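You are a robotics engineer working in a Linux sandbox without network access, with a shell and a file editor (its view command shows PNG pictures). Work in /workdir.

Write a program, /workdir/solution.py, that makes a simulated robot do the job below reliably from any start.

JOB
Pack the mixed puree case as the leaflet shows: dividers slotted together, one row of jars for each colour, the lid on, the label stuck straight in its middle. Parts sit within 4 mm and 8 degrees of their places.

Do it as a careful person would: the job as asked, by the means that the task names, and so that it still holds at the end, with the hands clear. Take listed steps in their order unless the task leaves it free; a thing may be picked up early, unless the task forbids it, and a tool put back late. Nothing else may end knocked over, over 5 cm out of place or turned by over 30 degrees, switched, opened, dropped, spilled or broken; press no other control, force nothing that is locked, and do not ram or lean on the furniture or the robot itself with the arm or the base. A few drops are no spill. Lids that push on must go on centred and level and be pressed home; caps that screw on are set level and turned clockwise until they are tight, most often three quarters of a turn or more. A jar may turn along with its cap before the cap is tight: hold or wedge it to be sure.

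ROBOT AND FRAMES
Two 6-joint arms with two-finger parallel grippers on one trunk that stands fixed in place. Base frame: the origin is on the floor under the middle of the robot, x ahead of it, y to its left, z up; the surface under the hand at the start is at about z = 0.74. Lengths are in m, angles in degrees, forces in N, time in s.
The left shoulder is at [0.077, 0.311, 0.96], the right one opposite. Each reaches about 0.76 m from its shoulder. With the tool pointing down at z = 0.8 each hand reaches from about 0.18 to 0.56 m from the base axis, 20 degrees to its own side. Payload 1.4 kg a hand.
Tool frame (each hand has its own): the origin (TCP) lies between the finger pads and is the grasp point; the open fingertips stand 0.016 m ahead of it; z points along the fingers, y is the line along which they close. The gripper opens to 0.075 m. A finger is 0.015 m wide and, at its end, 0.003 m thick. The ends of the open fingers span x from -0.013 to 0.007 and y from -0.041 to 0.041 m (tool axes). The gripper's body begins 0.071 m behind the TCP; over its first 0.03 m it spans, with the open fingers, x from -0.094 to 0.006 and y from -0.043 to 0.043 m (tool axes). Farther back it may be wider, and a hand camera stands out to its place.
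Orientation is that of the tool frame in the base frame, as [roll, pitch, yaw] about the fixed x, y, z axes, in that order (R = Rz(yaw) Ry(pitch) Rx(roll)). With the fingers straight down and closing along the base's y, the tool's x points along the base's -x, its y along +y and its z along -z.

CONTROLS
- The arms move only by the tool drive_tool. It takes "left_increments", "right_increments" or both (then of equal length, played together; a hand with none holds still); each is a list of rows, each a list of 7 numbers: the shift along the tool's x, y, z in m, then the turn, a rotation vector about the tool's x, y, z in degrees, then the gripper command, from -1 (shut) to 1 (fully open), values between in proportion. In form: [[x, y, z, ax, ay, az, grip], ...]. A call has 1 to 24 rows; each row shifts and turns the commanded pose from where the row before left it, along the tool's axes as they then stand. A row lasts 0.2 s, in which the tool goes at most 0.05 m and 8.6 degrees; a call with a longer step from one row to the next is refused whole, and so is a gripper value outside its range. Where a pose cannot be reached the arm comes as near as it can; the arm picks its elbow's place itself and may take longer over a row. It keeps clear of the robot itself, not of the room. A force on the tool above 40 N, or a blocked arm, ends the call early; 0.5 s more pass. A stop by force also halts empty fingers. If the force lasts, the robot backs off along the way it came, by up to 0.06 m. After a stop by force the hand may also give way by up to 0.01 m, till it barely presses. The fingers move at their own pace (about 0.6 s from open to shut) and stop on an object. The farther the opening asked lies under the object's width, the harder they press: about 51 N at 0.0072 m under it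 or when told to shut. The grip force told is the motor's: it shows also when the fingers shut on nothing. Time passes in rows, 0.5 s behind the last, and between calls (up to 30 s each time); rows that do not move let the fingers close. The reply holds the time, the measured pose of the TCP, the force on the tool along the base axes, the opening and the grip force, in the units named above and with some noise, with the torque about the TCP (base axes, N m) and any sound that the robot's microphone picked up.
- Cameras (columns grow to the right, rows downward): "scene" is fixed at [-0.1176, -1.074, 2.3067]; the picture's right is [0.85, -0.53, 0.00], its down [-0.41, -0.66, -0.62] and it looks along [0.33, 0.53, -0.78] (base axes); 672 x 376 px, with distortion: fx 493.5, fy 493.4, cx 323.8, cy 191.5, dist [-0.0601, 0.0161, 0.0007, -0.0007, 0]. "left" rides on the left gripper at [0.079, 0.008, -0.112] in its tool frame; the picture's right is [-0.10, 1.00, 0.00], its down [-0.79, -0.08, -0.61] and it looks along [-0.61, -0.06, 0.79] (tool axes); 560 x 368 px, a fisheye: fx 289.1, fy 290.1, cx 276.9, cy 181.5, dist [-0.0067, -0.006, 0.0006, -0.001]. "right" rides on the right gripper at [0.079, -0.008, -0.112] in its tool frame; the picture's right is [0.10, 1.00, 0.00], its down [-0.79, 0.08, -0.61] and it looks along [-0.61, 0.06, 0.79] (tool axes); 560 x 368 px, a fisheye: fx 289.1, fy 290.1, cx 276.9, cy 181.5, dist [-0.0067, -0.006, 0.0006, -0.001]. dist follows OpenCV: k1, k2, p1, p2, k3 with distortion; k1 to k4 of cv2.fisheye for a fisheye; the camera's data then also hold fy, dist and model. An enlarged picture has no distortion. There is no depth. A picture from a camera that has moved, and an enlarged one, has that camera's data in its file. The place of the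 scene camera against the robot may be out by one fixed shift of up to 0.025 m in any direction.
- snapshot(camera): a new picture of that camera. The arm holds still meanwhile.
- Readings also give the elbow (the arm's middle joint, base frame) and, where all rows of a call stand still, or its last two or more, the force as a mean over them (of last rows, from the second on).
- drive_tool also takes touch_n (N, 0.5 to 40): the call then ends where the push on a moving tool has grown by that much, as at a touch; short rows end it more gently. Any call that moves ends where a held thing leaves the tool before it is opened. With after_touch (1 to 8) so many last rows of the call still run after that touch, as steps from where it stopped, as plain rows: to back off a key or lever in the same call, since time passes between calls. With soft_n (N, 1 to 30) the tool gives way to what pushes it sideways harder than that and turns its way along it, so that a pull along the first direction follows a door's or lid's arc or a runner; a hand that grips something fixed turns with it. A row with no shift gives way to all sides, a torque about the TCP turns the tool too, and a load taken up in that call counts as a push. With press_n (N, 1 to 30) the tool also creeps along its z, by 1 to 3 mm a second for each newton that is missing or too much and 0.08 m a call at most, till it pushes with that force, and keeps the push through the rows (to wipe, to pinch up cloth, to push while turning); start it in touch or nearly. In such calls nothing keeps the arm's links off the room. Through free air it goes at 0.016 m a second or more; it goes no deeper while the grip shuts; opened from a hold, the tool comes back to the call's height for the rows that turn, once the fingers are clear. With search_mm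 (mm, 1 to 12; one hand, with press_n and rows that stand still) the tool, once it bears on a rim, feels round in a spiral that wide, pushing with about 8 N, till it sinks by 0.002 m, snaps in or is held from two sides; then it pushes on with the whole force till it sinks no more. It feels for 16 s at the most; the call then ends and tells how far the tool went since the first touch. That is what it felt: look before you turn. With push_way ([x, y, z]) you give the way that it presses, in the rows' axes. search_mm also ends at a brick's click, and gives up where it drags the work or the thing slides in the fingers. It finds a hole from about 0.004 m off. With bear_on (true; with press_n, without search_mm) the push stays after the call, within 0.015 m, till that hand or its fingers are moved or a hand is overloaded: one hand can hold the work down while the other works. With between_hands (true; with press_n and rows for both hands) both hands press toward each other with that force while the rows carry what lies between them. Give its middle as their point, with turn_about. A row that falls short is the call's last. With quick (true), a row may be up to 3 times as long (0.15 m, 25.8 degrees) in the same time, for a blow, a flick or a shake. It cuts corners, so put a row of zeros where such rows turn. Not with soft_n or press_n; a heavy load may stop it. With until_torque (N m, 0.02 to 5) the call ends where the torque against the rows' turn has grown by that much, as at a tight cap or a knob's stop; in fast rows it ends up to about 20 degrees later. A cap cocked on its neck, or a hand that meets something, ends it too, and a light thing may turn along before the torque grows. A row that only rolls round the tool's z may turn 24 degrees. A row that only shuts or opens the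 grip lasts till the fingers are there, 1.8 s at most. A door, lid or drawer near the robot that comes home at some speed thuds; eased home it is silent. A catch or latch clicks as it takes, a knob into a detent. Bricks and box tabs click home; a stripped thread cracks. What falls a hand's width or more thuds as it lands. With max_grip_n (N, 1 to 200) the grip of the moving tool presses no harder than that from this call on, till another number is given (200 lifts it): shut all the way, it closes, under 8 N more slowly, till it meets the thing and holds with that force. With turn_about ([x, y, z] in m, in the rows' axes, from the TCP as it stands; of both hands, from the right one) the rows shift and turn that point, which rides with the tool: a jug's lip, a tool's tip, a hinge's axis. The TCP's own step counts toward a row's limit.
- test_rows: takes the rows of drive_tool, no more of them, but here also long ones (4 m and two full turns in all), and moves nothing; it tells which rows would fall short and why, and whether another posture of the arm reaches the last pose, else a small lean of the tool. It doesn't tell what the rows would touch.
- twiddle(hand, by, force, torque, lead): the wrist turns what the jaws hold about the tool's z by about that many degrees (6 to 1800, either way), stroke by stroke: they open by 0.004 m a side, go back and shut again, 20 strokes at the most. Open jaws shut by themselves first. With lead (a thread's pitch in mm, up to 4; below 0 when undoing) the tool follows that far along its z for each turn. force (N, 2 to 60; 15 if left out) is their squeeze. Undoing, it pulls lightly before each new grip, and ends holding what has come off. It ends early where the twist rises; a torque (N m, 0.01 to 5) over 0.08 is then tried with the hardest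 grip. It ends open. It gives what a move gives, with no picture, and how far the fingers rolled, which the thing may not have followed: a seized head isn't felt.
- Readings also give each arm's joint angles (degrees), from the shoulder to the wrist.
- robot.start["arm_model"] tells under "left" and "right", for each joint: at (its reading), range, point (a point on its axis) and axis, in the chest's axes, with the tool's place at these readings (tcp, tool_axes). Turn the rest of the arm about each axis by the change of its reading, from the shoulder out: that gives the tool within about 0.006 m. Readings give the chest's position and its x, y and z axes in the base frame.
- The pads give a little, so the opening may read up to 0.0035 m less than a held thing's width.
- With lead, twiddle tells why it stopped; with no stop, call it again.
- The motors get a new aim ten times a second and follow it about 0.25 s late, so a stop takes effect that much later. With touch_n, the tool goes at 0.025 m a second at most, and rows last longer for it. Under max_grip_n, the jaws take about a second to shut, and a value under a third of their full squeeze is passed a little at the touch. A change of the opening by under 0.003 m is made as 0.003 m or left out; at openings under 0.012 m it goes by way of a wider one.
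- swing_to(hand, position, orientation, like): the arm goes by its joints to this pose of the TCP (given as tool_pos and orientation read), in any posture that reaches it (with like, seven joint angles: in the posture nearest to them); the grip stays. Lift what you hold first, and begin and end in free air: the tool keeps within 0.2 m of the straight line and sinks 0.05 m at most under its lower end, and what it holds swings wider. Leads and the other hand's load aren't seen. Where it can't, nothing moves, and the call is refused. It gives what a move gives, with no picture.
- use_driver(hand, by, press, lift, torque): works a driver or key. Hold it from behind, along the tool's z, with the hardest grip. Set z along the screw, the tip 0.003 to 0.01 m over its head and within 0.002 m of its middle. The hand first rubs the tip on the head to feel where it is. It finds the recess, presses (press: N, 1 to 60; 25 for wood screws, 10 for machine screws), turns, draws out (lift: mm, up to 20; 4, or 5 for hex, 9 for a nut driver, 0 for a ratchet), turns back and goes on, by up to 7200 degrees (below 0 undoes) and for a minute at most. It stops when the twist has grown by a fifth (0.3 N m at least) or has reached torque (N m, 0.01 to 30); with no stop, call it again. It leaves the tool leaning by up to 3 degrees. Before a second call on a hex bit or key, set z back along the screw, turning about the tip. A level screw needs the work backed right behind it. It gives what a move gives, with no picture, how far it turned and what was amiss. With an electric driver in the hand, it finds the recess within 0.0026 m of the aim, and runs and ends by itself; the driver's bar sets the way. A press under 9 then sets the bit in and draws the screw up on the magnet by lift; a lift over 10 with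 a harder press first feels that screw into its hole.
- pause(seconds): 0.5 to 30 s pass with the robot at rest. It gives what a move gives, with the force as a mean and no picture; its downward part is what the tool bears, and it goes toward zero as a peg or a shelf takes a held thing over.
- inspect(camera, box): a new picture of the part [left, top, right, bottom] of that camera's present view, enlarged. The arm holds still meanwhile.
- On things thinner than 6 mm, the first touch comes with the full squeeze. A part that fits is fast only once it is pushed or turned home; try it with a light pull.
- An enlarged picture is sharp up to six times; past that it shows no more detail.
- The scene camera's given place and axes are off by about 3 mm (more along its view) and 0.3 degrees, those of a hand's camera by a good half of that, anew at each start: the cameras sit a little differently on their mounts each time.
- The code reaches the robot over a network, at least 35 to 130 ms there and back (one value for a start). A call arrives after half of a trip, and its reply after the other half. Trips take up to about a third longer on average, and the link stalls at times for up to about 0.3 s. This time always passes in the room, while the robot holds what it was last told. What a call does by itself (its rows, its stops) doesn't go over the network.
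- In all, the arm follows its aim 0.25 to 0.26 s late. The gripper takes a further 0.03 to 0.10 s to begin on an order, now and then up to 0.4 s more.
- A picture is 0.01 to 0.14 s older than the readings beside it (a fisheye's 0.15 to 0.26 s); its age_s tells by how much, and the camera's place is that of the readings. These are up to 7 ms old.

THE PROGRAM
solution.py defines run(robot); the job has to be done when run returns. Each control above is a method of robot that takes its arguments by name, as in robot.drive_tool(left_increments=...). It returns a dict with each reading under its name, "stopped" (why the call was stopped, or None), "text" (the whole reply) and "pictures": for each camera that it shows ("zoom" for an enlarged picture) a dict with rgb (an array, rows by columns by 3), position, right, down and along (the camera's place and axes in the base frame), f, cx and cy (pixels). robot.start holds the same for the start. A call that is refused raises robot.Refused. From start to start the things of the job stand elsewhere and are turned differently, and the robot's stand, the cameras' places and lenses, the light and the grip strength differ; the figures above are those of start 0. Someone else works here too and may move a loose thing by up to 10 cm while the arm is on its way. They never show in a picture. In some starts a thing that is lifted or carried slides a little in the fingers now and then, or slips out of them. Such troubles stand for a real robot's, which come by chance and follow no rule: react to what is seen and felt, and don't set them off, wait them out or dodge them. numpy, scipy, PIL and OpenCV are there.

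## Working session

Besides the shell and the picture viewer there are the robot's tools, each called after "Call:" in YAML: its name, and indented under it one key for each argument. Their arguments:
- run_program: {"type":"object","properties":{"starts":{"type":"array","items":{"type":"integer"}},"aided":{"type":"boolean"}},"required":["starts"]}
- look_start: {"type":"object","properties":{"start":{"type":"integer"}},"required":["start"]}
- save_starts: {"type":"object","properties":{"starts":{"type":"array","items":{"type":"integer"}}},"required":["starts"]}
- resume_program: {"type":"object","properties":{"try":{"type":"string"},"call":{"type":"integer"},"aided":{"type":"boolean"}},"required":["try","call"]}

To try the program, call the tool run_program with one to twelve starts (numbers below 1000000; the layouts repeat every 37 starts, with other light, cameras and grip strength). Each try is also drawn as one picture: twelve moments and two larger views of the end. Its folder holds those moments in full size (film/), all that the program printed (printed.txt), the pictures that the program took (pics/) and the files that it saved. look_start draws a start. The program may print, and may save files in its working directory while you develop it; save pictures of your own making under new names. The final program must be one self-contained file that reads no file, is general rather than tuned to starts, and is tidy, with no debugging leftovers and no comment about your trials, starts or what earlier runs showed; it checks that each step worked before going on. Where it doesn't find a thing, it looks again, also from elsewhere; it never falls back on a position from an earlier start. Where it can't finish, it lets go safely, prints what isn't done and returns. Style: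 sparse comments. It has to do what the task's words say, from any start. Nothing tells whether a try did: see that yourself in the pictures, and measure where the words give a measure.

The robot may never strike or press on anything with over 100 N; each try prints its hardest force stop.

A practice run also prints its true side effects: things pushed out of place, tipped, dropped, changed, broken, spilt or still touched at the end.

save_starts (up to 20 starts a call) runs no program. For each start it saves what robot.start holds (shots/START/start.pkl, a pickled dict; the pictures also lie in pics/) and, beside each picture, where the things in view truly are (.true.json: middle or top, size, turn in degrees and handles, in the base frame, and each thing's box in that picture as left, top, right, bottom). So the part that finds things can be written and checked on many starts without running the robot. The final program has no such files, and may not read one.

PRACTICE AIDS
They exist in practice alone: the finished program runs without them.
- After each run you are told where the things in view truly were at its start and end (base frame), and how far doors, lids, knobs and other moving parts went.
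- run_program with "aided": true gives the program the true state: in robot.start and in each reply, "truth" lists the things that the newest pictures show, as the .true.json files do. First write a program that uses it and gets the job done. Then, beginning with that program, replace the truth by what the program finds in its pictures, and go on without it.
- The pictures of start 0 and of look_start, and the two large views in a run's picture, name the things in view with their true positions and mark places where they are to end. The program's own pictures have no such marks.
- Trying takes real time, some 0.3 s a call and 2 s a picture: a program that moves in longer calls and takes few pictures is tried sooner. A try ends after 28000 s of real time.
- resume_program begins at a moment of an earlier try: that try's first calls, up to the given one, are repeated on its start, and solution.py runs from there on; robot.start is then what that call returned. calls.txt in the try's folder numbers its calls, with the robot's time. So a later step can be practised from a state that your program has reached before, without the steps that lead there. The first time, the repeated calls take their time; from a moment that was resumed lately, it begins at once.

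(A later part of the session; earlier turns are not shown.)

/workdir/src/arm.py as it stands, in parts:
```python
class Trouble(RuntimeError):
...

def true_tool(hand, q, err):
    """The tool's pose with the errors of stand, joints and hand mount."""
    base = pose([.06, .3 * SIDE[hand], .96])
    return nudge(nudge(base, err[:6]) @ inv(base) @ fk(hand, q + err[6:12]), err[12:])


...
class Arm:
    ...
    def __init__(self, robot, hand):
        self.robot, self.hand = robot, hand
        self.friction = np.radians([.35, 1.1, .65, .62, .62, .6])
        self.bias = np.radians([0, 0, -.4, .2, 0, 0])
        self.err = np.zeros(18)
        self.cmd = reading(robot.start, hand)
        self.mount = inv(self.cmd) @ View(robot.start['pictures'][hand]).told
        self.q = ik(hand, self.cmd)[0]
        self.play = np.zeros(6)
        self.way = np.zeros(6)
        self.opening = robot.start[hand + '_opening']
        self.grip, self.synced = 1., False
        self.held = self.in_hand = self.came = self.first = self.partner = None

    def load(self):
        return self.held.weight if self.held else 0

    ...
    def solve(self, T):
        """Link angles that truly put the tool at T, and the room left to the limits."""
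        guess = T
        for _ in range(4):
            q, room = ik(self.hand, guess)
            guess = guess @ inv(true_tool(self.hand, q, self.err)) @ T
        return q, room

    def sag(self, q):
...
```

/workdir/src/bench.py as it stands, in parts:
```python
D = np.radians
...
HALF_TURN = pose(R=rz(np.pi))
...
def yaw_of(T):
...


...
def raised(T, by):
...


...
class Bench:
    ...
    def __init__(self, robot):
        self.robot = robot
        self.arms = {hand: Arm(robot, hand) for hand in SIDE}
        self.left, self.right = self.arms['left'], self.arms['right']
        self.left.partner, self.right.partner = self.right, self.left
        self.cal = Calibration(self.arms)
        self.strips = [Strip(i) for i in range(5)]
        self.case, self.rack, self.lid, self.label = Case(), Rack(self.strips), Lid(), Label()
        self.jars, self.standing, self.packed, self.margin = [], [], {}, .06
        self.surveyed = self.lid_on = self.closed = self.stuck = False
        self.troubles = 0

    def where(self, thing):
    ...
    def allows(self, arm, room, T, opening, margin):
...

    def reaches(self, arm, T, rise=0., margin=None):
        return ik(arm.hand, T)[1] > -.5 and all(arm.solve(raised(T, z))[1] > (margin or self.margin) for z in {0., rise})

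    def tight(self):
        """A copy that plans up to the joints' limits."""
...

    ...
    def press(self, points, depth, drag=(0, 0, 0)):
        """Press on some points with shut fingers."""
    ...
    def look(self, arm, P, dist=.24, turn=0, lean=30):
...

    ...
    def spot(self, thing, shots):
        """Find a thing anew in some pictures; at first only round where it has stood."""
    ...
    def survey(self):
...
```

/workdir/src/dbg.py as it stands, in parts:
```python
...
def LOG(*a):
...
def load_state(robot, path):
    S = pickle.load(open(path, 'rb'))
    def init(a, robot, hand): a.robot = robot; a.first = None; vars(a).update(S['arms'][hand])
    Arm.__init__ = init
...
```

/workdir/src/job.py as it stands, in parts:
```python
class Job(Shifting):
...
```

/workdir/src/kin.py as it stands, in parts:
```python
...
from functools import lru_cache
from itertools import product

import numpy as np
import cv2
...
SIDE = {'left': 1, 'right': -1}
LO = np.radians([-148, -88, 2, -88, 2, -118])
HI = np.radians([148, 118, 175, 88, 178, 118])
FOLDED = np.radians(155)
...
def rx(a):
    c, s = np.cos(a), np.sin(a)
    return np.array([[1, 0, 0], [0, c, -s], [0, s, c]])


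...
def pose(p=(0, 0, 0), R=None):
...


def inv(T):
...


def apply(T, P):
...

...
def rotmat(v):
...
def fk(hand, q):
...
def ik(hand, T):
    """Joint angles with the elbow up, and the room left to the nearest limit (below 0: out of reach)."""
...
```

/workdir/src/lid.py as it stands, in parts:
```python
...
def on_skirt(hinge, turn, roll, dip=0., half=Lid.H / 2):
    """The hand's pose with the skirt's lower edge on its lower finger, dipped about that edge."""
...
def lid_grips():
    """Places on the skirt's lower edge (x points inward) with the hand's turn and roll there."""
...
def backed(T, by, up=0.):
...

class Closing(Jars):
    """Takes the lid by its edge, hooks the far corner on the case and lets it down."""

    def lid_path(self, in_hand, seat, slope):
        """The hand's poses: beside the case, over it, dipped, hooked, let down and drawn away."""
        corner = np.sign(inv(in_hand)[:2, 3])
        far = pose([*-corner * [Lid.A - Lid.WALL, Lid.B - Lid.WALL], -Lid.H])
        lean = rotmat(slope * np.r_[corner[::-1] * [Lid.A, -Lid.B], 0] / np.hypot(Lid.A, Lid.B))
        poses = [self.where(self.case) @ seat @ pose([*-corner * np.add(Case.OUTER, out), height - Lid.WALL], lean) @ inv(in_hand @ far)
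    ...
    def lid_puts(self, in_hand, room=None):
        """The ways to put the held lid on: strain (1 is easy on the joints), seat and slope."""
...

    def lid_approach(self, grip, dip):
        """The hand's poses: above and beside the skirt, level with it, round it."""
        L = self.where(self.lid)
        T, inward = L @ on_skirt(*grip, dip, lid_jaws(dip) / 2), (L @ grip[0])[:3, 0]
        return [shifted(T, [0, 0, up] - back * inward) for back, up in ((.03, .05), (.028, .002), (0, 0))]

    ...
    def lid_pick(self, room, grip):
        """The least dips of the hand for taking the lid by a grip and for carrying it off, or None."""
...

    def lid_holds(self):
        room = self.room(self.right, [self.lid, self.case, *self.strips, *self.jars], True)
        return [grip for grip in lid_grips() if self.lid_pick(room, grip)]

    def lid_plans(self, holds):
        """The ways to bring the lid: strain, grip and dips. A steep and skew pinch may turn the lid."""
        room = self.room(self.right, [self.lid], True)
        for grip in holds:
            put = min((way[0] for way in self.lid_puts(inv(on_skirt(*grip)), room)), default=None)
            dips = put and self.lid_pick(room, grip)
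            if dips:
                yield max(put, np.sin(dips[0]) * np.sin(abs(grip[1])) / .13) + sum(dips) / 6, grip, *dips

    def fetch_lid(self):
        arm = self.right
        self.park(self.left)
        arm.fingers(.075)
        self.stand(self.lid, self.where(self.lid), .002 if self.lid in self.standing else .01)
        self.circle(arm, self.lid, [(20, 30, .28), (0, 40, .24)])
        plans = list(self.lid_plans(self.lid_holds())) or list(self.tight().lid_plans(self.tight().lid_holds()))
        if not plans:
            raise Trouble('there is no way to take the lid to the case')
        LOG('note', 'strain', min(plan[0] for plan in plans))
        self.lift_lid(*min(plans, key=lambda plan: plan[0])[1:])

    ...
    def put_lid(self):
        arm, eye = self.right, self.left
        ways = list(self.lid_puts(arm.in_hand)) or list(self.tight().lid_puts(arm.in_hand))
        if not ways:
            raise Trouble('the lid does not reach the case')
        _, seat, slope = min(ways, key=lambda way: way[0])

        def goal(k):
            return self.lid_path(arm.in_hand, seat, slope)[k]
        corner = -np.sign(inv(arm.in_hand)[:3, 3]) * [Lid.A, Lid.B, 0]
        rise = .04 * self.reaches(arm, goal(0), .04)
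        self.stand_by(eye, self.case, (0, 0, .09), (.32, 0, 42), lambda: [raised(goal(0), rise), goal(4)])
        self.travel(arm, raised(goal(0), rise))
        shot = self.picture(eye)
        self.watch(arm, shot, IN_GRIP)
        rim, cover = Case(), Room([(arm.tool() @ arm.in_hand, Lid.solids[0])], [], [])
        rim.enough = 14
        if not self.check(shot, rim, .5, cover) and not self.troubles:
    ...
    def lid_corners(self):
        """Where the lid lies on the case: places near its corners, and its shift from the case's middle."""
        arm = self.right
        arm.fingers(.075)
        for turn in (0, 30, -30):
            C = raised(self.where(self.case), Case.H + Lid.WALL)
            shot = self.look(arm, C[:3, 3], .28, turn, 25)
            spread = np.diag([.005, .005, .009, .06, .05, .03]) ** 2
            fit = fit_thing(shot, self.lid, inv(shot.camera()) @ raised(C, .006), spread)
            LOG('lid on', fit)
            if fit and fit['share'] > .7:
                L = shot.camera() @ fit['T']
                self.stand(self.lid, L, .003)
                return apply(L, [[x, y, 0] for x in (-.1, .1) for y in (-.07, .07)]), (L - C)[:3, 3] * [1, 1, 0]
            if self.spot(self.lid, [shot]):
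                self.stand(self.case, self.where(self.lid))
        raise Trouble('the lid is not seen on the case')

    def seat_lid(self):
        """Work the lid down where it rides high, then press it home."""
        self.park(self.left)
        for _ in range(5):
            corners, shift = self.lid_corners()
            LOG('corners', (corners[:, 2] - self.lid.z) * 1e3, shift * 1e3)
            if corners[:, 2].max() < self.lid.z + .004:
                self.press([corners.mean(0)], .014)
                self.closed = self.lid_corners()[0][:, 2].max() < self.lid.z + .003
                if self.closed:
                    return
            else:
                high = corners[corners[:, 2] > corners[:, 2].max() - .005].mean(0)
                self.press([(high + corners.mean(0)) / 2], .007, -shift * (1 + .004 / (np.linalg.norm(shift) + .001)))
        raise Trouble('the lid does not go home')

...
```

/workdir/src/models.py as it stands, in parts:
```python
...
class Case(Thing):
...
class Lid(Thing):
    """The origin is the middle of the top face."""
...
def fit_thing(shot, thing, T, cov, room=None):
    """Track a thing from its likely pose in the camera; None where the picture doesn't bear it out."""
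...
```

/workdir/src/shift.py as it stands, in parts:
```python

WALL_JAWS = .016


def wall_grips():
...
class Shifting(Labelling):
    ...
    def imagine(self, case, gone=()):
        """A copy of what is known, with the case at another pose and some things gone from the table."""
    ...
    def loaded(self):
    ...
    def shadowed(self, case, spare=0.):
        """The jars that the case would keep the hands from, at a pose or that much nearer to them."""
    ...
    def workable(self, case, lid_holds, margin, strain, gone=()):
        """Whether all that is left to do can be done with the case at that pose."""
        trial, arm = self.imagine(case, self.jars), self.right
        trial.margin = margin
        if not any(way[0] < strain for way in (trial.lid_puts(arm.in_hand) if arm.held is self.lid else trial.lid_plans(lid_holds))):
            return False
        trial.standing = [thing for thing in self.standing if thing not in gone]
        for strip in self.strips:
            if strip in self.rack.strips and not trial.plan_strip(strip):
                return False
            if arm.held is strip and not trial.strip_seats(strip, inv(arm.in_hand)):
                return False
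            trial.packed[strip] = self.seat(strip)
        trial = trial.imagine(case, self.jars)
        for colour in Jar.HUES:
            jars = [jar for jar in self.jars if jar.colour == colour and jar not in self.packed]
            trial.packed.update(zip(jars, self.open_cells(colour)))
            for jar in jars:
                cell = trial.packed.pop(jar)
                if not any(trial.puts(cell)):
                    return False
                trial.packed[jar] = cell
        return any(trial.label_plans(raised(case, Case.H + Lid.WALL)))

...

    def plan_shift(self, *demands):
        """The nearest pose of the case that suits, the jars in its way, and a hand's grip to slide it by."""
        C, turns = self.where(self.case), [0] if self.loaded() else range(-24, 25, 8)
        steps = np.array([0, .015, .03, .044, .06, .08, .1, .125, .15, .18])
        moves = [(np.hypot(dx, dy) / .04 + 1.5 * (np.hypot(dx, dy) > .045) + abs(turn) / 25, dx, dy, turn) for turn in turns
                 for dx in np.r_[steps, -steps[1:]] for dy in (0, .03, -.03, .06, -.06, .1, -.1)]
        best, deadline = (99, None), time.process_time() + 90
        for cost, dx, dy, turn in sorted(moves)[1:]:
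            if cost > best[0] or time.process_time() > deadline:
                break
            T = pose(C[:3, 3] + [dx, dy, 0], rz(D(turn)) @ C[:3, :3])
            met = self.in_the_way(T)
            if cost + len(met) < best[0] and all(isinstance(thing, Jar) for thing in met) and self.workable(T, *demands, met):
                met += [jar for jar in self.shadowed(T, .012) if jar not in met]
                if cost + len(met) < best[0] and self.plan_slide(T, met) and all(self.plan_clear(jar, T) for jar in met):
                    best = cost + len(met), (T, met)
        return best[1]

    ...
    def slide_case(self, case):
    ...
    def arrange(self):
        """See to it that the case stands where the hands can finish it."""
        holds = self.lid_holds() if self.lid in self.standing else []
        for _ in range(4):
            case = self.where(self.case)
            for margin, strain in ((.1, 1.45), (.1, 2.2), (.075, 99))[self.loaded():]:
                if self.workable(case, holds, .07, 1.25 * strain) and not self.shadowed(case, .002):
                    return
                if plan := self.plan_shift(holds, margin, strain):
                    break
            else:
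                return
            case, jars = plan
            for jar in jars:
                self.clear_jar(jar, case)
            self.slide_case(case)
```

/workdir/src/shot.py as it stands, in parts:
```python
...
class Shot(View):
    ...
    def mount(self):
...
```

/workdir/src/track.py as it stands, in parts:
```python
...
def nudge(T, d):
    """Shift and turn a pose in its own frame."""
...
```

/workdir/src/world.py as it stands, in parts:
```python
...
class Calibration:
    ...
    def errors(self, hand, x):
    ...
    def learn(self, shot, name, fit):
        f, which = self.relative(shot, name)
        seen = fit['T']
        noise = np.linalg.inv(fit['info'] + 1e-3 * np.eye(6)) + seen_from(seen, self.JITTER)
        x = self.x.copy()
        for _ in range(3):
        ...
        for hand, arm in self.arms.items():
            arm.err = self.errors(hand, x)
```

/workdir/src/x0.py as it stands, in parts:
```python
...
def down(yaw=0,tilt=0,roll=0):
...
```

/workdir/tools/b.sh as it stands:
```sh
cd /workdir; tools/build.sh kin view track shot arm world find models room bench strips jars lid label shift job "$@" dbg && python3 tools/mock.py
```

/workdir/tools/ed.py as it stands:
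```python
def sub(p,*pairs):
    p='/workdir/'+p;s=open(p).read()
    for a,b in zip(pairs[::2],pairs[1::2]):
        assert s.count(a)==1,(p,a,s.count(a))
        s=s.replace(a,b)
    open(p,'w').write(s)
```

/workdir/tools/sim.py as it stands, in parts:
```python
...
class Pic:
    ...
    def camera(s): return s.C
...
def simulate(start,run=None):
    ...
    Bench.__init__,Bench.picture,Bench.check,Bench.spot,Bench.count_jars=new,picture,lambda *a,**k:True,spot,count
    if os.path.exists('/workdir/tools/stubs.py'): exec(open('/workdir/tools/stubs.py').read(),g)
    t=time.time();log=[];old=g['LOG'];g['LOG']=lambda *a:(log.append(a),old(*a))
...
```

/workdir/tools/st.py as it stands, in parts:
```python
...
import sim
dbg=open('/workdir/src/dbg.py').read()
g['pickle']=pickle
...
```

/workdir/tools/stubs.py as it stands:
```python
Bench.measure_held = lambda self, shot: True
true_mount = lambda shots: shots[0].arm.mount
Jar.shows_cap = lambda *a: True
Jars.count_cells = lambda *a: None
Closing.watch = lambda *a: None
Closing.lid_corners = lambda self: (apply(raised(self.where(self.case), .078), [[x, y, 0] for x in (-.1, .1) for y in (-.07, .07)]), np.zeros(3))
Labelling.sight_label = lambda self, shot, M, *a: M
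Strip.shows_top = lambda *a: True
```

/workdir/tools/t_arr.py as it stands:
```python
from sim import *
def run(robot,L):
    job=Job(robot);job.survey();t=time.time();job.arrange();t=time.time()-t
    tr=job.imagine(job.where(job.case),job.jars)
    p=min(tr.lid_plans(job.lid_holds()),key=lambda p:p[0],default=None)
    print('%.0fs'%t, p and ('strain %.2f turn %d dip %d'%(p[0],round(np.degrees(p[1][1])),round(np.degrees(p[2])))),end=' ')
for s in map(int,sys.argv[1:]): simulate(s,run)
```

```bash
cd /workdir/tools; cp -r ../src /tmp/src_050; cat > e1.py <<'E'
from ed import sub
s=open('/workdir/src/kin.py').read()
a=s.index('def ik(')
s=s[:a]+'''def ik(hand, T, offset=0.):
    """Joint angles with the elbow up, and the room left to the nearest limit (below 0: out of reach)."""
    (xx, yx, zx, px), (xy, yy, zy, py), (xz, _, zz, pz), _ = T.tolist()
    x, y, z = px - .044 * xx - .1663 * zx - .06, py - .044 * xy - .1663 * zy - .3 * SIDE[hand], pz - .044 * xz - .1663 * zz - .96
    yaw = atan2(y, x)
    c, s = cos(yaw), sin(yaw)
    pitch = atan2(-c * zx - s * zy, -zz)
    swing = acos(max(-1, min(1, s * zx - c * zy)))
    roll = atan2(s * xx - c * xy, c * yy - s * yx)
    r, h = hypot(x, y) - .02 + .074 * sin(pitch), z + .074 * cos(pitch)
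    a, b, d = .264, hypot(.245, .06), hypot(r, h)
    bend = acos(max(-1, min(1, (d * d - a * a - b * b) / (2 * a * b))))
    q1 = atan2(r, h) - atan2(b * sin(bend), a + b * cos(bend))
    q2 = bend + atan2(.06, .245)
    q = np.array([yaw, q1, q2, pitch + np.pi - q1 - q2, swing, roll]) - offset
    return q, min(*(q - LO).tolist(), *(HI - q).tolist(), FOLDED - q[2], (bend - .35) / 2 + 10 * min(a + b - d, 0))
'''
s=s.replace("from itertools import product\n","from itertools import product\nfrom math import acos, atan2, cos, hypot, sin\n").replace("np.cos(a), np.sin(a)","cos(a), sin(a)")
open('/workdir/src/kin.py','w').write(s)
sub('src/arm.py',
'''def true_tool(hand, q, err):
    """The tool's pose with the errors of stand, joints and hand mount."""
    base = pose([.06, .3 * SIDE[hand], .96])
    return nudge(nudge(base, err[:6]) @ inv(base) @ fk(hand, q + err[6:12]), err[12:])
''','''def mount_errors(hand, err):
    base = pose([.06, .3 * SIDE[hand], .96])
    return nudge(base, err[:6]) @ inv(base), nudge(pose(), err[12:])


def true_tool(hand, q, err):
    """The tool's pose with the errors of stand, joints and hand mount."""
    stand, flange = mount_errors(hand, err)
    return stand @ fk(hand, q + err[6:12]) @ flange
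''',
"        self.err = np.zeros(18)\n","        self.correct(np.zeros(18))\n",
"    def load(self):\n","""    def correct(self, err):
        self.err, self.undo = err, [inv(T) for T in mount_errors(self.hand, err)]

    def load(self):
""",
"""        guess = T
        for _ in range(4):
            q, room = ik(self.hand, guess)
            guess = guess @ inv(true_tool(self.hand, q, self.err)) @ T
        return q, room
""","""        return ik(self.hand, self.undo[0] @ T @ self.undo[1], self.err[6:12])
""")
sub('src/world.py',"arm.err = self.errors(hand, x)","arm.correct(self.errors(hand, x))")
sub('src/dbg.py',"vars(a).update(S['arms'][hand])","vars(a).update(S['arms'][hand]); a.correct(a.err)")
sub('src/bench.py',"return ik(arm.hand, T)[1] > -.5 and all(arm.solve(raised(T, z))[1] > (margin or self.margin) for z in {0., rise})",
"margin = margin or self.margin\n        return arm.solve(T)[1] > margin and (not rise or arm.solve(raised(T, rise))[1] > margin)",
"self.surveyed = self.lid_on","self.surveyed = self.arranged = self.lid_on")
s=open('/workdir/src/lid.py').read()
a=s.index('class Closing');b=s.index('    def lid_approach')
s=s[:a]+'''def lid_path(in_hand, turn, slope):
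    """The hand's poses in the case's frame: beside it, over it, dipped, hooked, let down and drawn away."""
    corner = np.sign(inv(in_hand)[:2, 3])
    far = pose([*-corner * [Lid.A - Lid.WALL, Lid.B - Lid.WALL], -Lid.H])
    lean = rotmat(slope * np.r_[corner[::-1] * [Lid.A, -Lid.B], 0] / np.hypot(Lid.A, Lid.B))
    poses = [turn @ pose([*-corner * np.add(Case.OUTER, out), Case.H + height], lean) @ inv(in_hand @ far)
             for height, out in ((.025, -.03), (.012, .005), (-.016, .005), (-.016, -.002), (-.025, -.002))]
    return np.array(poses + [backed(poses[-1], .035, .004)])


def lid_paths(in_hand):
    return [(turn, slope, lid_path(in_hand, turn, slope)) for slope in D([9, 11, 13, 16]) for turn in (pose(), HALF_TURN)]


class Closing(Jars):
    """Takes the lid by its edge, hooks the far corner on the case and lets it down."""

    def lid_put(self, paths, room, limit=99):
        """The easiest way to put the lid on: strain (about 1 if the joints are at ease), turn and slope."""
        arm, C, ways = self.right, self.where(self.case), []
        for turn, slope, path in paths:
            if self.reaches(arm, C @ path[4]):
                ease = [min(space / .2, (D(68) / (abs(q[4] - np.pi / 2) + .01)) ** 4) for q, space in map(arm.solve, C @ path)]
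                ways.append((1 / max(min(*ease, D(11) / slope), .001) + slope, turn, slope, path))
        for strain, turn, slope, path in sorted(ways, key=lambda way: way[0]):
            if strain < limit and all(self.allows(arm, room, T, .036, .001) for T in C @ path[::-1]):
                return strain, turn, slope
        return None

'''+s[b:]
a=s.index('    def lid_holds');b=s.index('    def fetch_lid')
s=s[:a]+'''    def lid_holds(self):
        """The grips that the lid allows where it lies, with their paths to the case."""
        room = self.room(self.right, [self.lid, self.case, *self.strips, *self.jars], True)
        return [(grip, lid_paths(inv(on_skirt(*grip)))) for grip in lid_grips() if self.lid_pick(room, grip)]

    def lid_plans(self, holds, limit=99):
        """The ways to bring the lid: strain, grip and dips. A steep and skew pinch may turn the lid."""
        room = self.room(self.right, [self.lid], True)
        for grip, paths in holds:
            put = self.lid_put(paths, room, limit)
            dips = put and self.lid_pick(room, grip)
            if dips and (strain := max(put[0], sin(dips[0]) * sin(abs(grip[1])) / .13) + sum(dips) / 6) < limit:
                yield strain, grip, *dips

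'''+s[b:]
open('/workdir/src/lid.py','w').write(s)
sub('src/lid.py',
"""        ways = list(self.lid_puts(arm.in_hand)) or list(self.tight().lid_puts(arm.in_hand))
        if not ways:
            raise Trouble('the lid does not reach the case')
        _, seat, slope = min(ways, key=lambda way: way[0])

        def goal(k):
            return self.lid_path(arm.in_hand, seat, slope)[k]
""","""        way = self.tight().lid_put(lid_paths(arm.in_hand), self.room(arm, alone=True))
        if not way:
            raise Trouble('the lid does not reach the case')

        def goal(k):
            return self.where(self.case) @ lid_path(arm.in_hand, *way[1:])[k]
""")
sub('src/shift.py',
"""        if not any(way[0] < strain for way in (trial.lid_puts(arm.in_hand) if arm.held is self.lid else trial.lid_plans(lid_holds))):
            return False
""","""        if arm.held is self.lid:
            if not trial.lid_put(lid_paths(arm.in_hand), trial.room(arm, alone=True), strain):
                return False
        elif not any(trial.lid_plans(lid_holds, strain)):
            return False
""",
"def plan_shift(self, *demands):","def plan_shift(self, budget, *demands):",
"(99, None), time","(budget, None), time",
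"""            for margin, strain in ((.1, 1.45), (.1, 2.2), (.075, 99))[self.loaded():]:
                if self.workable(case, holds, .07, 1.25 * strain) and not self.shadowed(case, .002):
                    return
                if plan := self.plan_shift(holds, margin, strain):
                    break
""","""            standards, self.arranged = STANDARDS[self.arranged:], True
            for budget, margin, strain in standards:
                if self.workable(case, holds, .07, 1.25 * strain) and not self.shadowed(case, .002):
                    return
                if plan := self.plan_shift(budget, holds, margin, strain):
                    break
""",
"WALL_JAWS = .016\n","WALL_JAWS = .016\nSTANDARDS = (6, .1, 1.45), (8, .1, 2.2), (99, .075, 50)\n")
E
python3 e1.py && cd .. && tools/b.sh x3 && python3 - <<'E'
import numpy as np
g={};exec(open('/tmp/src_050/kin.py').read(),g);h={};exec(open('/workdir/src/kin.py').read(),h)
r=np.random.default_rng(0);m=0
for _ in range(500):
    q=r.uniform(g['LO'],g['HI']);T=g['fk']('left',q);a,b=g['ik']('left',T),h['ik']('left',T);m=max(m,abs(a[0]-b[0]).max(),abs(a[1]-b[1]))
print(m)
E
cd tools; export OMP_NUM_THREADS=1 OPENBLAS_NUM_THREADS=1; (timeout 560 python3 t_arr.py 0 1 2 3 4 5 6 7 8 9 > /tmp/s1.txt 2>&1 &) ; timeout 560 python3 t_arr.py 10 11 12 13 14 15 16 17 18 19 > /tmp/s2.txt 2>&1; sleep 5; cat /tmp/s1.txt /tmp/s2.txt | sed 's/ok | calls.*drops \[\]//' | cut -c1-200
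```

```text
ok
5.551115123125783e-14
2s strain 1.26 turn -45 dip 12 0 [488. -68.] 91  cleared 0 4s
169s strain 2.17 turn -15 dip 30 1 [505. -60.] 1  slide left [-60.  30.] 8 cleared 3 170s
2s strain 1.60 turn 0 dip 36 2 [470. -25.] 86  cleared 0 3s
8s strain 1.12 turn -15 dip 30 3 [557. -71.] -2  slide right [-15.   0.] -24 cleared 0 10s
25s strain 2.19 turn -15 dip 42 4 [414. -53.] 96  slide left [44.  0.] -8 cleared 0 26s
25s strain 2.11 turn -15 dip 30 5 [498. -74.] 91  slide right [ 0. 30.] -8 cleared 1 26s
28s strain 1.48 turn 30 dip 12 6 [443. -78.] 96  slide left [ 0. 30.] 24 cleared 0 29s
9s strain 1.33 turn 15 dip 30 10 [ 464. -208.] 93  slide right [15. 30.] -23 cleared 0 10s
26s strain 1.94 turn 30 dip 12 11 [ 532. -153.] 84  slide right [-30.   0.] 15 cleared 0 27s
24s strain 1.88 turn 30 dip 12 12 [456. -92.] 85  slide right [15.  0.] 23 cleared 0 25s
13 [ 581. -188.] 83 Trouble('there is nowhere to put the purple jar 3') arrange>clear_jar | calls 47 pics 30 detours 0 drops [] cleared 2 63s
25s strain 1.76 turn 30 dip 12 14 [402. -55.] 92  slide right [44.  0.] 23 cleared 0 26s
34s strain 1.77 turn -15 dip 30 15 [ 542. -123.] 87  slide right [ 0. 30.] 0 cleared 0 35s
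16s strain 1.40 turn -15 dip 18 16 [ 499. -131.] 94  slide right [80.  0.] -15 cleared 1 17s
27s strain 2.10 turn 30 dip 18 17 [ 447. -131.] 88  slide right [-30.   0.] 24 cleared 0 28s
1s strain 1.76 turn -15 dip 30 18 [447. -50.] 176  cleared 0 2s
46s strain 1.97 turn -15 dip 36 19 [ 502. -123.] 177  slide right [-15.   0.] 0 cleared 0 48s
```

```bash
cd /workdir/tools; cat > t_tmp.py <<'E'
from sim import *
def run(robot,L):
    job=Job(robot);job.survey();holds=job.lid_holds()
    T,met=job.plan_shift(6,holds,.1,1.45) or job.plan_shift(8,holds,.1,2.2)
    def show(T):
        tr=job.imagine(T,job.jars)
        p=min(tr.lid_plans(holds),key=lambda p:p[0],default=None)
        put=tr.lid_put(lid_paths(inv(on_skirt(*p[1]))),tr.room(job.right,[job.lid],True))
        path=T@lid_path(inv(on_skirt(*p[1])),*put[1:])
        print(T[:2,3]*1e3,round(np.degrees(yaw_of(T)),1),'strain %.2f put %.2f slope %d turn %d dip %d'%(p[0],put[0],round(np.degrees(put[2])),round(np.degrees(p[1][1])),round(np.degrees(p[2]))),p[1][0][:2,3]*1e3,np.degrees(p[1][2]),[round(float(job.right.solve(P)[1]),2) for P in path],np.degrees(job.right.solve(path[4])[0]))
    show(T)
    job.slide_case(T);show(job.where(job.case))
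for s in map(int,sys.argv[1:]): simulate(s,run)
E
(timeout 200 python3 t_tmp.py 11 12 > /tmp/a.txt &); timeout 200 python3 t_tmp.py 17 4 | cut -c1-220; sleep 3; cut -c1-220 /tmp/a.txt; cat /tmp/s1.txt | tail -3 | sed 's/ok | calls.*drops \[\]//' | cut -c1-200
```

```text
[ 416.9 -131.1] 112.0 strain 2.11 put 2.02 slope 16 turn 30 dip 18 [-105.    92.7] 90.0 [0.27, 0.14, 0.11, 0.13, 0.12, 0.18] [-22.8  19.8 147.9 -30.8 158.  -43.4]
[ 416.7 -131.6] 112.0 strain 2.10 put 2.01 slope 16 turn 30 dip 18 [-105.    92.7] 90.0 [0.27, 0.14, 0.12, 0.13, 0.13, 0.18] [-22.9  19.8 147.8 -30.5 158.  -43.2]
17 [ 447. -131.] 88 ok | calls 38 pics 22 detours 0 drops [] slide right [-30.   0.] 24 cleared 0 25s
[458.2 -52.7] 88.3 strain 2.19 put 2.01 slope 16 turn -15 dip 42 [-75.   92.7] -90.0 [0.13, 0.27, 0.27, 0.26, 0.26, 0.18] [ 58.1  34.9 139.3 -48.8  17.2  68.4]
[458.2 -52.7] 88.3 strain 2.19 put 2.01 slope 16 turn -15 dip 42 [-75.   92.7] -90.0 [0.13, 0.27, 0.27, 0.26, 0.26, 0.18] [ 58.1  34.9 139.3 -48.8  17.2  68.4]
4 [414. -53.] 96 ok | calls 38 pics 22 detours 0 drops [] slide left [44.  0.] -8 cleared 0 22s
[ 502.  -153.2] 100.2 strain 1.94 put 1.87 slope 16 turn 30 dip 12 [-105.    92.7] 90.0 [0.2, 0.2, 0.19, 0.18, 0.18, 0.13] [-19.5  26.3 144.8 -51.9 146.  -63.2]
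[ 502.1 -153.2] 100.2 strain 1.94 put 1.87 slope 16 turn 30 dip 12 [-105.    92.7] 90.0 [0.2, 0.2, 0.19, 0.18, 0.18, 0.13] [-19.5  26.3 144.8 -51.9 146.  -63.2]
11 [ 532. -153.] 84 ok | calls 37 pics 22 detours 0 drops [] slide right [-30.   0.] 15 cleared 0 25s
[470.6 -92.2] 109.3 strain 1.89 put 1.82 slope 16 turn 30 dip 12 [-105.    92.7] 90.0 [0.21, 0.2, 0.18, 0.18, 0.17, 0.13] [-11.8  25.9 145.  -50.5 147.2 -61.9]
[470.8 -92.5] 109.3 strain 1.88 put 1.81 slope 16 turn 30 dip 12 [-105.    92.7] 90.0 [0.21, 0.2, 0.18, 0.18, 0.18, 0.13] [-11.9  25.9 144.9 -50.5 147.2 -61.9]
12 [456. -92.] 85 ok | calls 38 pics 22 detours 0 drops [] slide right [15.  0.] 23 cleared 0 20s
24s strain 2.15 turn 0 dip 36 7 [349. -61.] 3  slide left [0. 0.] -8 cleared 0 25s
2s strain 1.54 turn -15 dip 36 8 [385. -32.] 161  cleared 0 3s
22s strain 1.96 turn -15 dip 36 9 [446. -75.] 180  cleared 0 23s
```

```bash
cd /workdir/tools; cat > e1.py <<'E'
from ed import sub
sub('src/lid.py',
"min(space / .2, (D(68) /","min(space / .14, (D(66) /",
"""        for turn in (0, 30, -30):
            C = raised(self.where(self.case), Case.H + Lid.WALL)
            shot = self.look(arm, C[:3, 3], .28, turn, 25)
            spread = np.diag([.005, .005, .009, .06, .05, .03]) ** 2
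            fit = fit_thing(shot, self.lid, inv(shot.camera()) @ raised(C, .006), spread)
            LOG('lid on', fit)
            if fit and fit['share'] > .7:
                L = shot.camera() @ fit['T']
                self.stand(self.lid, L, .003)
                return apply(L, [[x, y, 0] for x in (-.1, .1) for y in (-.07, .07)]), (L - C)[:3, 3] * [1, 1, 0]
            if self.spot(self.lid, [shot]):
                self.stand(self.case, self.where(self.lid))
        raise Trouble('the lid is not seen on the case')
""","""        for turn in (0, 30, -30):
            shot = self.look(arm, self.where(self.lid)[:3, 3], .28, turn, 25)
            spread = np.diag([.005, .005, .009, .06, .05, .03]) ** 2
            fit = fit_thing(shot, self.lid, inv(shot.camera()) @ raised(self.where(self.lid), .006), spread)
            LOG('lid on', fit)
            if fit and fit['share'] > .7:
                L = shot.camera() @ fit['T']
                self.stand(self.lid, L, .003)
                return apply(L, [[x, y, 0] for x in (-.1, .1) for y in (-.07, .07)])
            self.spot(self.lid, [shot])
        raise Trouble('the lid is not seen on the case')
""",
'''"""Where the lid lies on the case: places near its corners, and its shift from the case's middle."""''',
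'''"""Places near the corners of the lid, as it lies on the case."""''',
"""            corners, shift = self.lid_corners()
            LOG('corners', (corners[:, 2] - self.lid.z) * 1e3, shift * 1e3)
            if corners[:, 2].max() < self.lid.z + .004:
                self.press([corners.mean(0)], .014)
                self.closed = self.lid_corners()[0][:, 2].max() < self.lid.z + .003
                if self.closed:
                    return
            else:
                high = corners[corners[:, 2] > corners[:, 2].max() - .005].mean(0)
                self.press([(high + corners.mean(0)) / 2], .007, -shift * (1 + .004 / (np.linalg.norm(shift) + .001)))
""","""            corners = self.lid_corners()
            middle, heights = corners.mean(0), corners[:, 2] - self.lid.z
            LOG('corners', heights * 1e3, (middle - self.where(self.case)[:3, 3])[:2] * 1e3)
            if heights.max() < .004:
                self.press([middle], .014)
                self.closed = self.lid_corners()[:, 2].max() < self.lid.z + .003
                if self.closed:
                    return
            else:
                high = corners[heights > heights.max() - .005].mean(0)
                drag = (self.where(self.case)[:3, 3] - middle + .14 * (high - middle)) * [1, 1, 0]
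                self.press([(high + middle) / 2], .007, drag * min(1 + .002 / np.linalg.norm(drag), .05 / np.linalg.norm(drag)))
""")
sub('src/shift.py',"(6, .1, 1.45), (8, .1, 2.2), (99, .075, 50)","(7, .11, 1.9), (99, .075, 50)","1.25 * strain","1.1 * strain")
s=open('/workdir/tools/stubs.py').read().replace("(apply(raised(self.where(self.case), .078), [[x, y, 0] for x in (-.1, .1) for y in (-.07, .07)]), np.zeros(3))","apply(raised(self.where(self.case), .078), [[x, y, 0] for x in (-.1, .1) for y in (-.07, .07)])")
open('/workdir/tools/stubs.py','w').write(s)
E
python3 e1.py && cd .. && tools/b.sh x3 && cd tools; export OMP_NUM_THREADS=1 OPENBLAS_NUM_THREADS=1; (timeout 560 python3 t_arr.py 0 1 2 3 4 5 6 7 8 9 > /tmp/s1.txt 2>&1 &) ; timeout 560 python3 t_arr.py 10 11 12 13 14 15 16 17 18 19 > /tmp/s2.txt 2>&1; sleep 25; cat /tmp/s1.txt /tmp/s2.txt | sed 's/ok | calls.*drops \[\]//' | cut -c1-200
```

```text
ok
1s strain 1.26 turn -45 dip 12 0 [488. -68.] 91  cleared 0 3s
99s strain 2.42 turn -15 dip 30 1 [505. -60.] 1  slide right [-30. -30.] 0 cleared 0 101s
1s strain 1.75 turn 0 dip 36 2 [470. -25.] 86  cleared 0 3s
13s strain 1.12 turn -15 dip 30 3 [557. -71.] -2  slide right [-30.   0.] -24 cleared 0 14s
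6s strain 1.46 turn 30 dip 12 4 [414. -53.] 96  slide right [15. 30.] 23 cleared 1 7s
5s strain 1.89 turn 15 dip 36 5 [498. -74.] 91  slide right [30. 30.] -8 cleared 1 6s
5s strain 1.45 turn 30 dip 18 6 [443. -78.] 96  slide left [ 0. 30.] 24 cleared 0 6s
16s strain 1.64 turn 0 dip 36 7 [349. -61.] 3  slide right [ 0. 60.] -24 cleared 1 17s
1s strain 1.37 turn -15 dip 36 8 [385. -32.] 161  cleared 0 3s
24s strain 2.15 turn -15 dip 36 9 [446. -75.] 180  cleared 0 25s
3s strain 1.82 turn 30 dip 18 10 [ 464. -208.] 93  slide right [0. 0.] 8 cleared 0 4s
30s strain 1.52 turn 30 dip 12 11 [ 532. -153.] 84  slide right [-30.   0.] 15 cleared 0 30s
4s strain 1.50 turn 30 dip 12 12 [456. -92.] 85  slide right [15.  0.] 23 cleared 0 5s
13 [ 581. -188.] 83 Trouble('there is nowhere to put the purple jar 3') arrange>clear_jar | calls 47 pics 30 detours 0 drops [] cleared 2 67s
6s strain 1.48 turn 30 dip 12 14 [402. -55.] 92  slide right [44.  0.] 23 cleared 0 7s
3s strain 1.86 turn -15 dip 30 15 [ 542. -123.] 87  slide right [ 0. 30.] 0 cleared 0 4s
5s strain 1.72 turn -15 dip 18 16 [ 499. -131.] 94  slide right [30. 30.] -8 cleared 1 6s
8s strain 1.88 turn 30 dip 18 17 [ 447. -131.] 88  slide right [-30.   0.] 24 cleared 0 8s
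1s strain 1.86 turn -15 dip 30 18 [447. -50.] 176  cleared 0 2s
33s strain 1.89 turn -15 dip 36 19 [ 502. -123.] 177  slide right [-30. 100.] 0 cleared 1 35s
```

```bash
cd /workdir; ls; wc -l src/*.py; ls tools; ls runs | tail -12
```

```text
calib.pkl
layouts
pairs.pkl
pics
runs
shots
solution.py
src
start0
tools
   227 src/arm.py
   378 src/bench.py
    69 src/dbg.py
    57 src/find.py
   196 src/jars.py
    90 src/job.py
   110 src/kin.py
   203 src/label.py
   219 src/lid.py
   231 src/models.py
    88 src/room.py
   204 src/shift.py
   122 src/shot.py
   120 src/strips.py
   115 src/track.py
    44 src/view.py
    87 src/world.py
    30 src/x0.py
    81 src/x1.py
    34 src/x2.py
     0 src/x3.py
    22 src/x4.py
    11 src/x5.py
    39 src/x6.py
    40 src/xb.py
    24 src/xh.py
    26 src/xp.py
     9 src/xr.py
    44 src/xs.py
    42 src/xv.py
  2962 total
b.sh
both.sh
brief.sh
build.sh
cal.py
calib.py
dev.py
dims.py
e1.py
ed.py
mklay.py
mkpairs.py
mock.py
mont.py
ov.py
pics.py
reach.py
res.sh
sim.py
simall.sh
st.py
stubs.py
t_arr.py
t_body.py
t_body2.py
t_cal.py
t_cal2.py
t_cal3.py
t_case.py
t_cnt.py
t_d.py
t_f.py
t_find.py
t_fing.py
t_fing2.py
t_g.py
t_held.py
t_jar.py
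t_jar2.py
t_label.py
t_label2.py
t_label3.py
t_lay.py
t_lid.py
t_lid2.py
t_lid3.py
t_map.py
t_map2.py
t_moved.py
t_rack.py
t_res.py
t_self.py
t_self2.py
t_self3.py
t_self4.py
t_slide.py
t_slip.py
t_tmp.py
t_top.py
t_truth.py
t_vp.py
t_w.py
t_w2.py
t_w3.py
t_w4.py
t_w5.py
zooms.py
048_start10
048_start13
048_start14
048_start8
049_start10
049_start11
049_start13
049_start15
050_start10
050_start14
050_start17
050_start19
```

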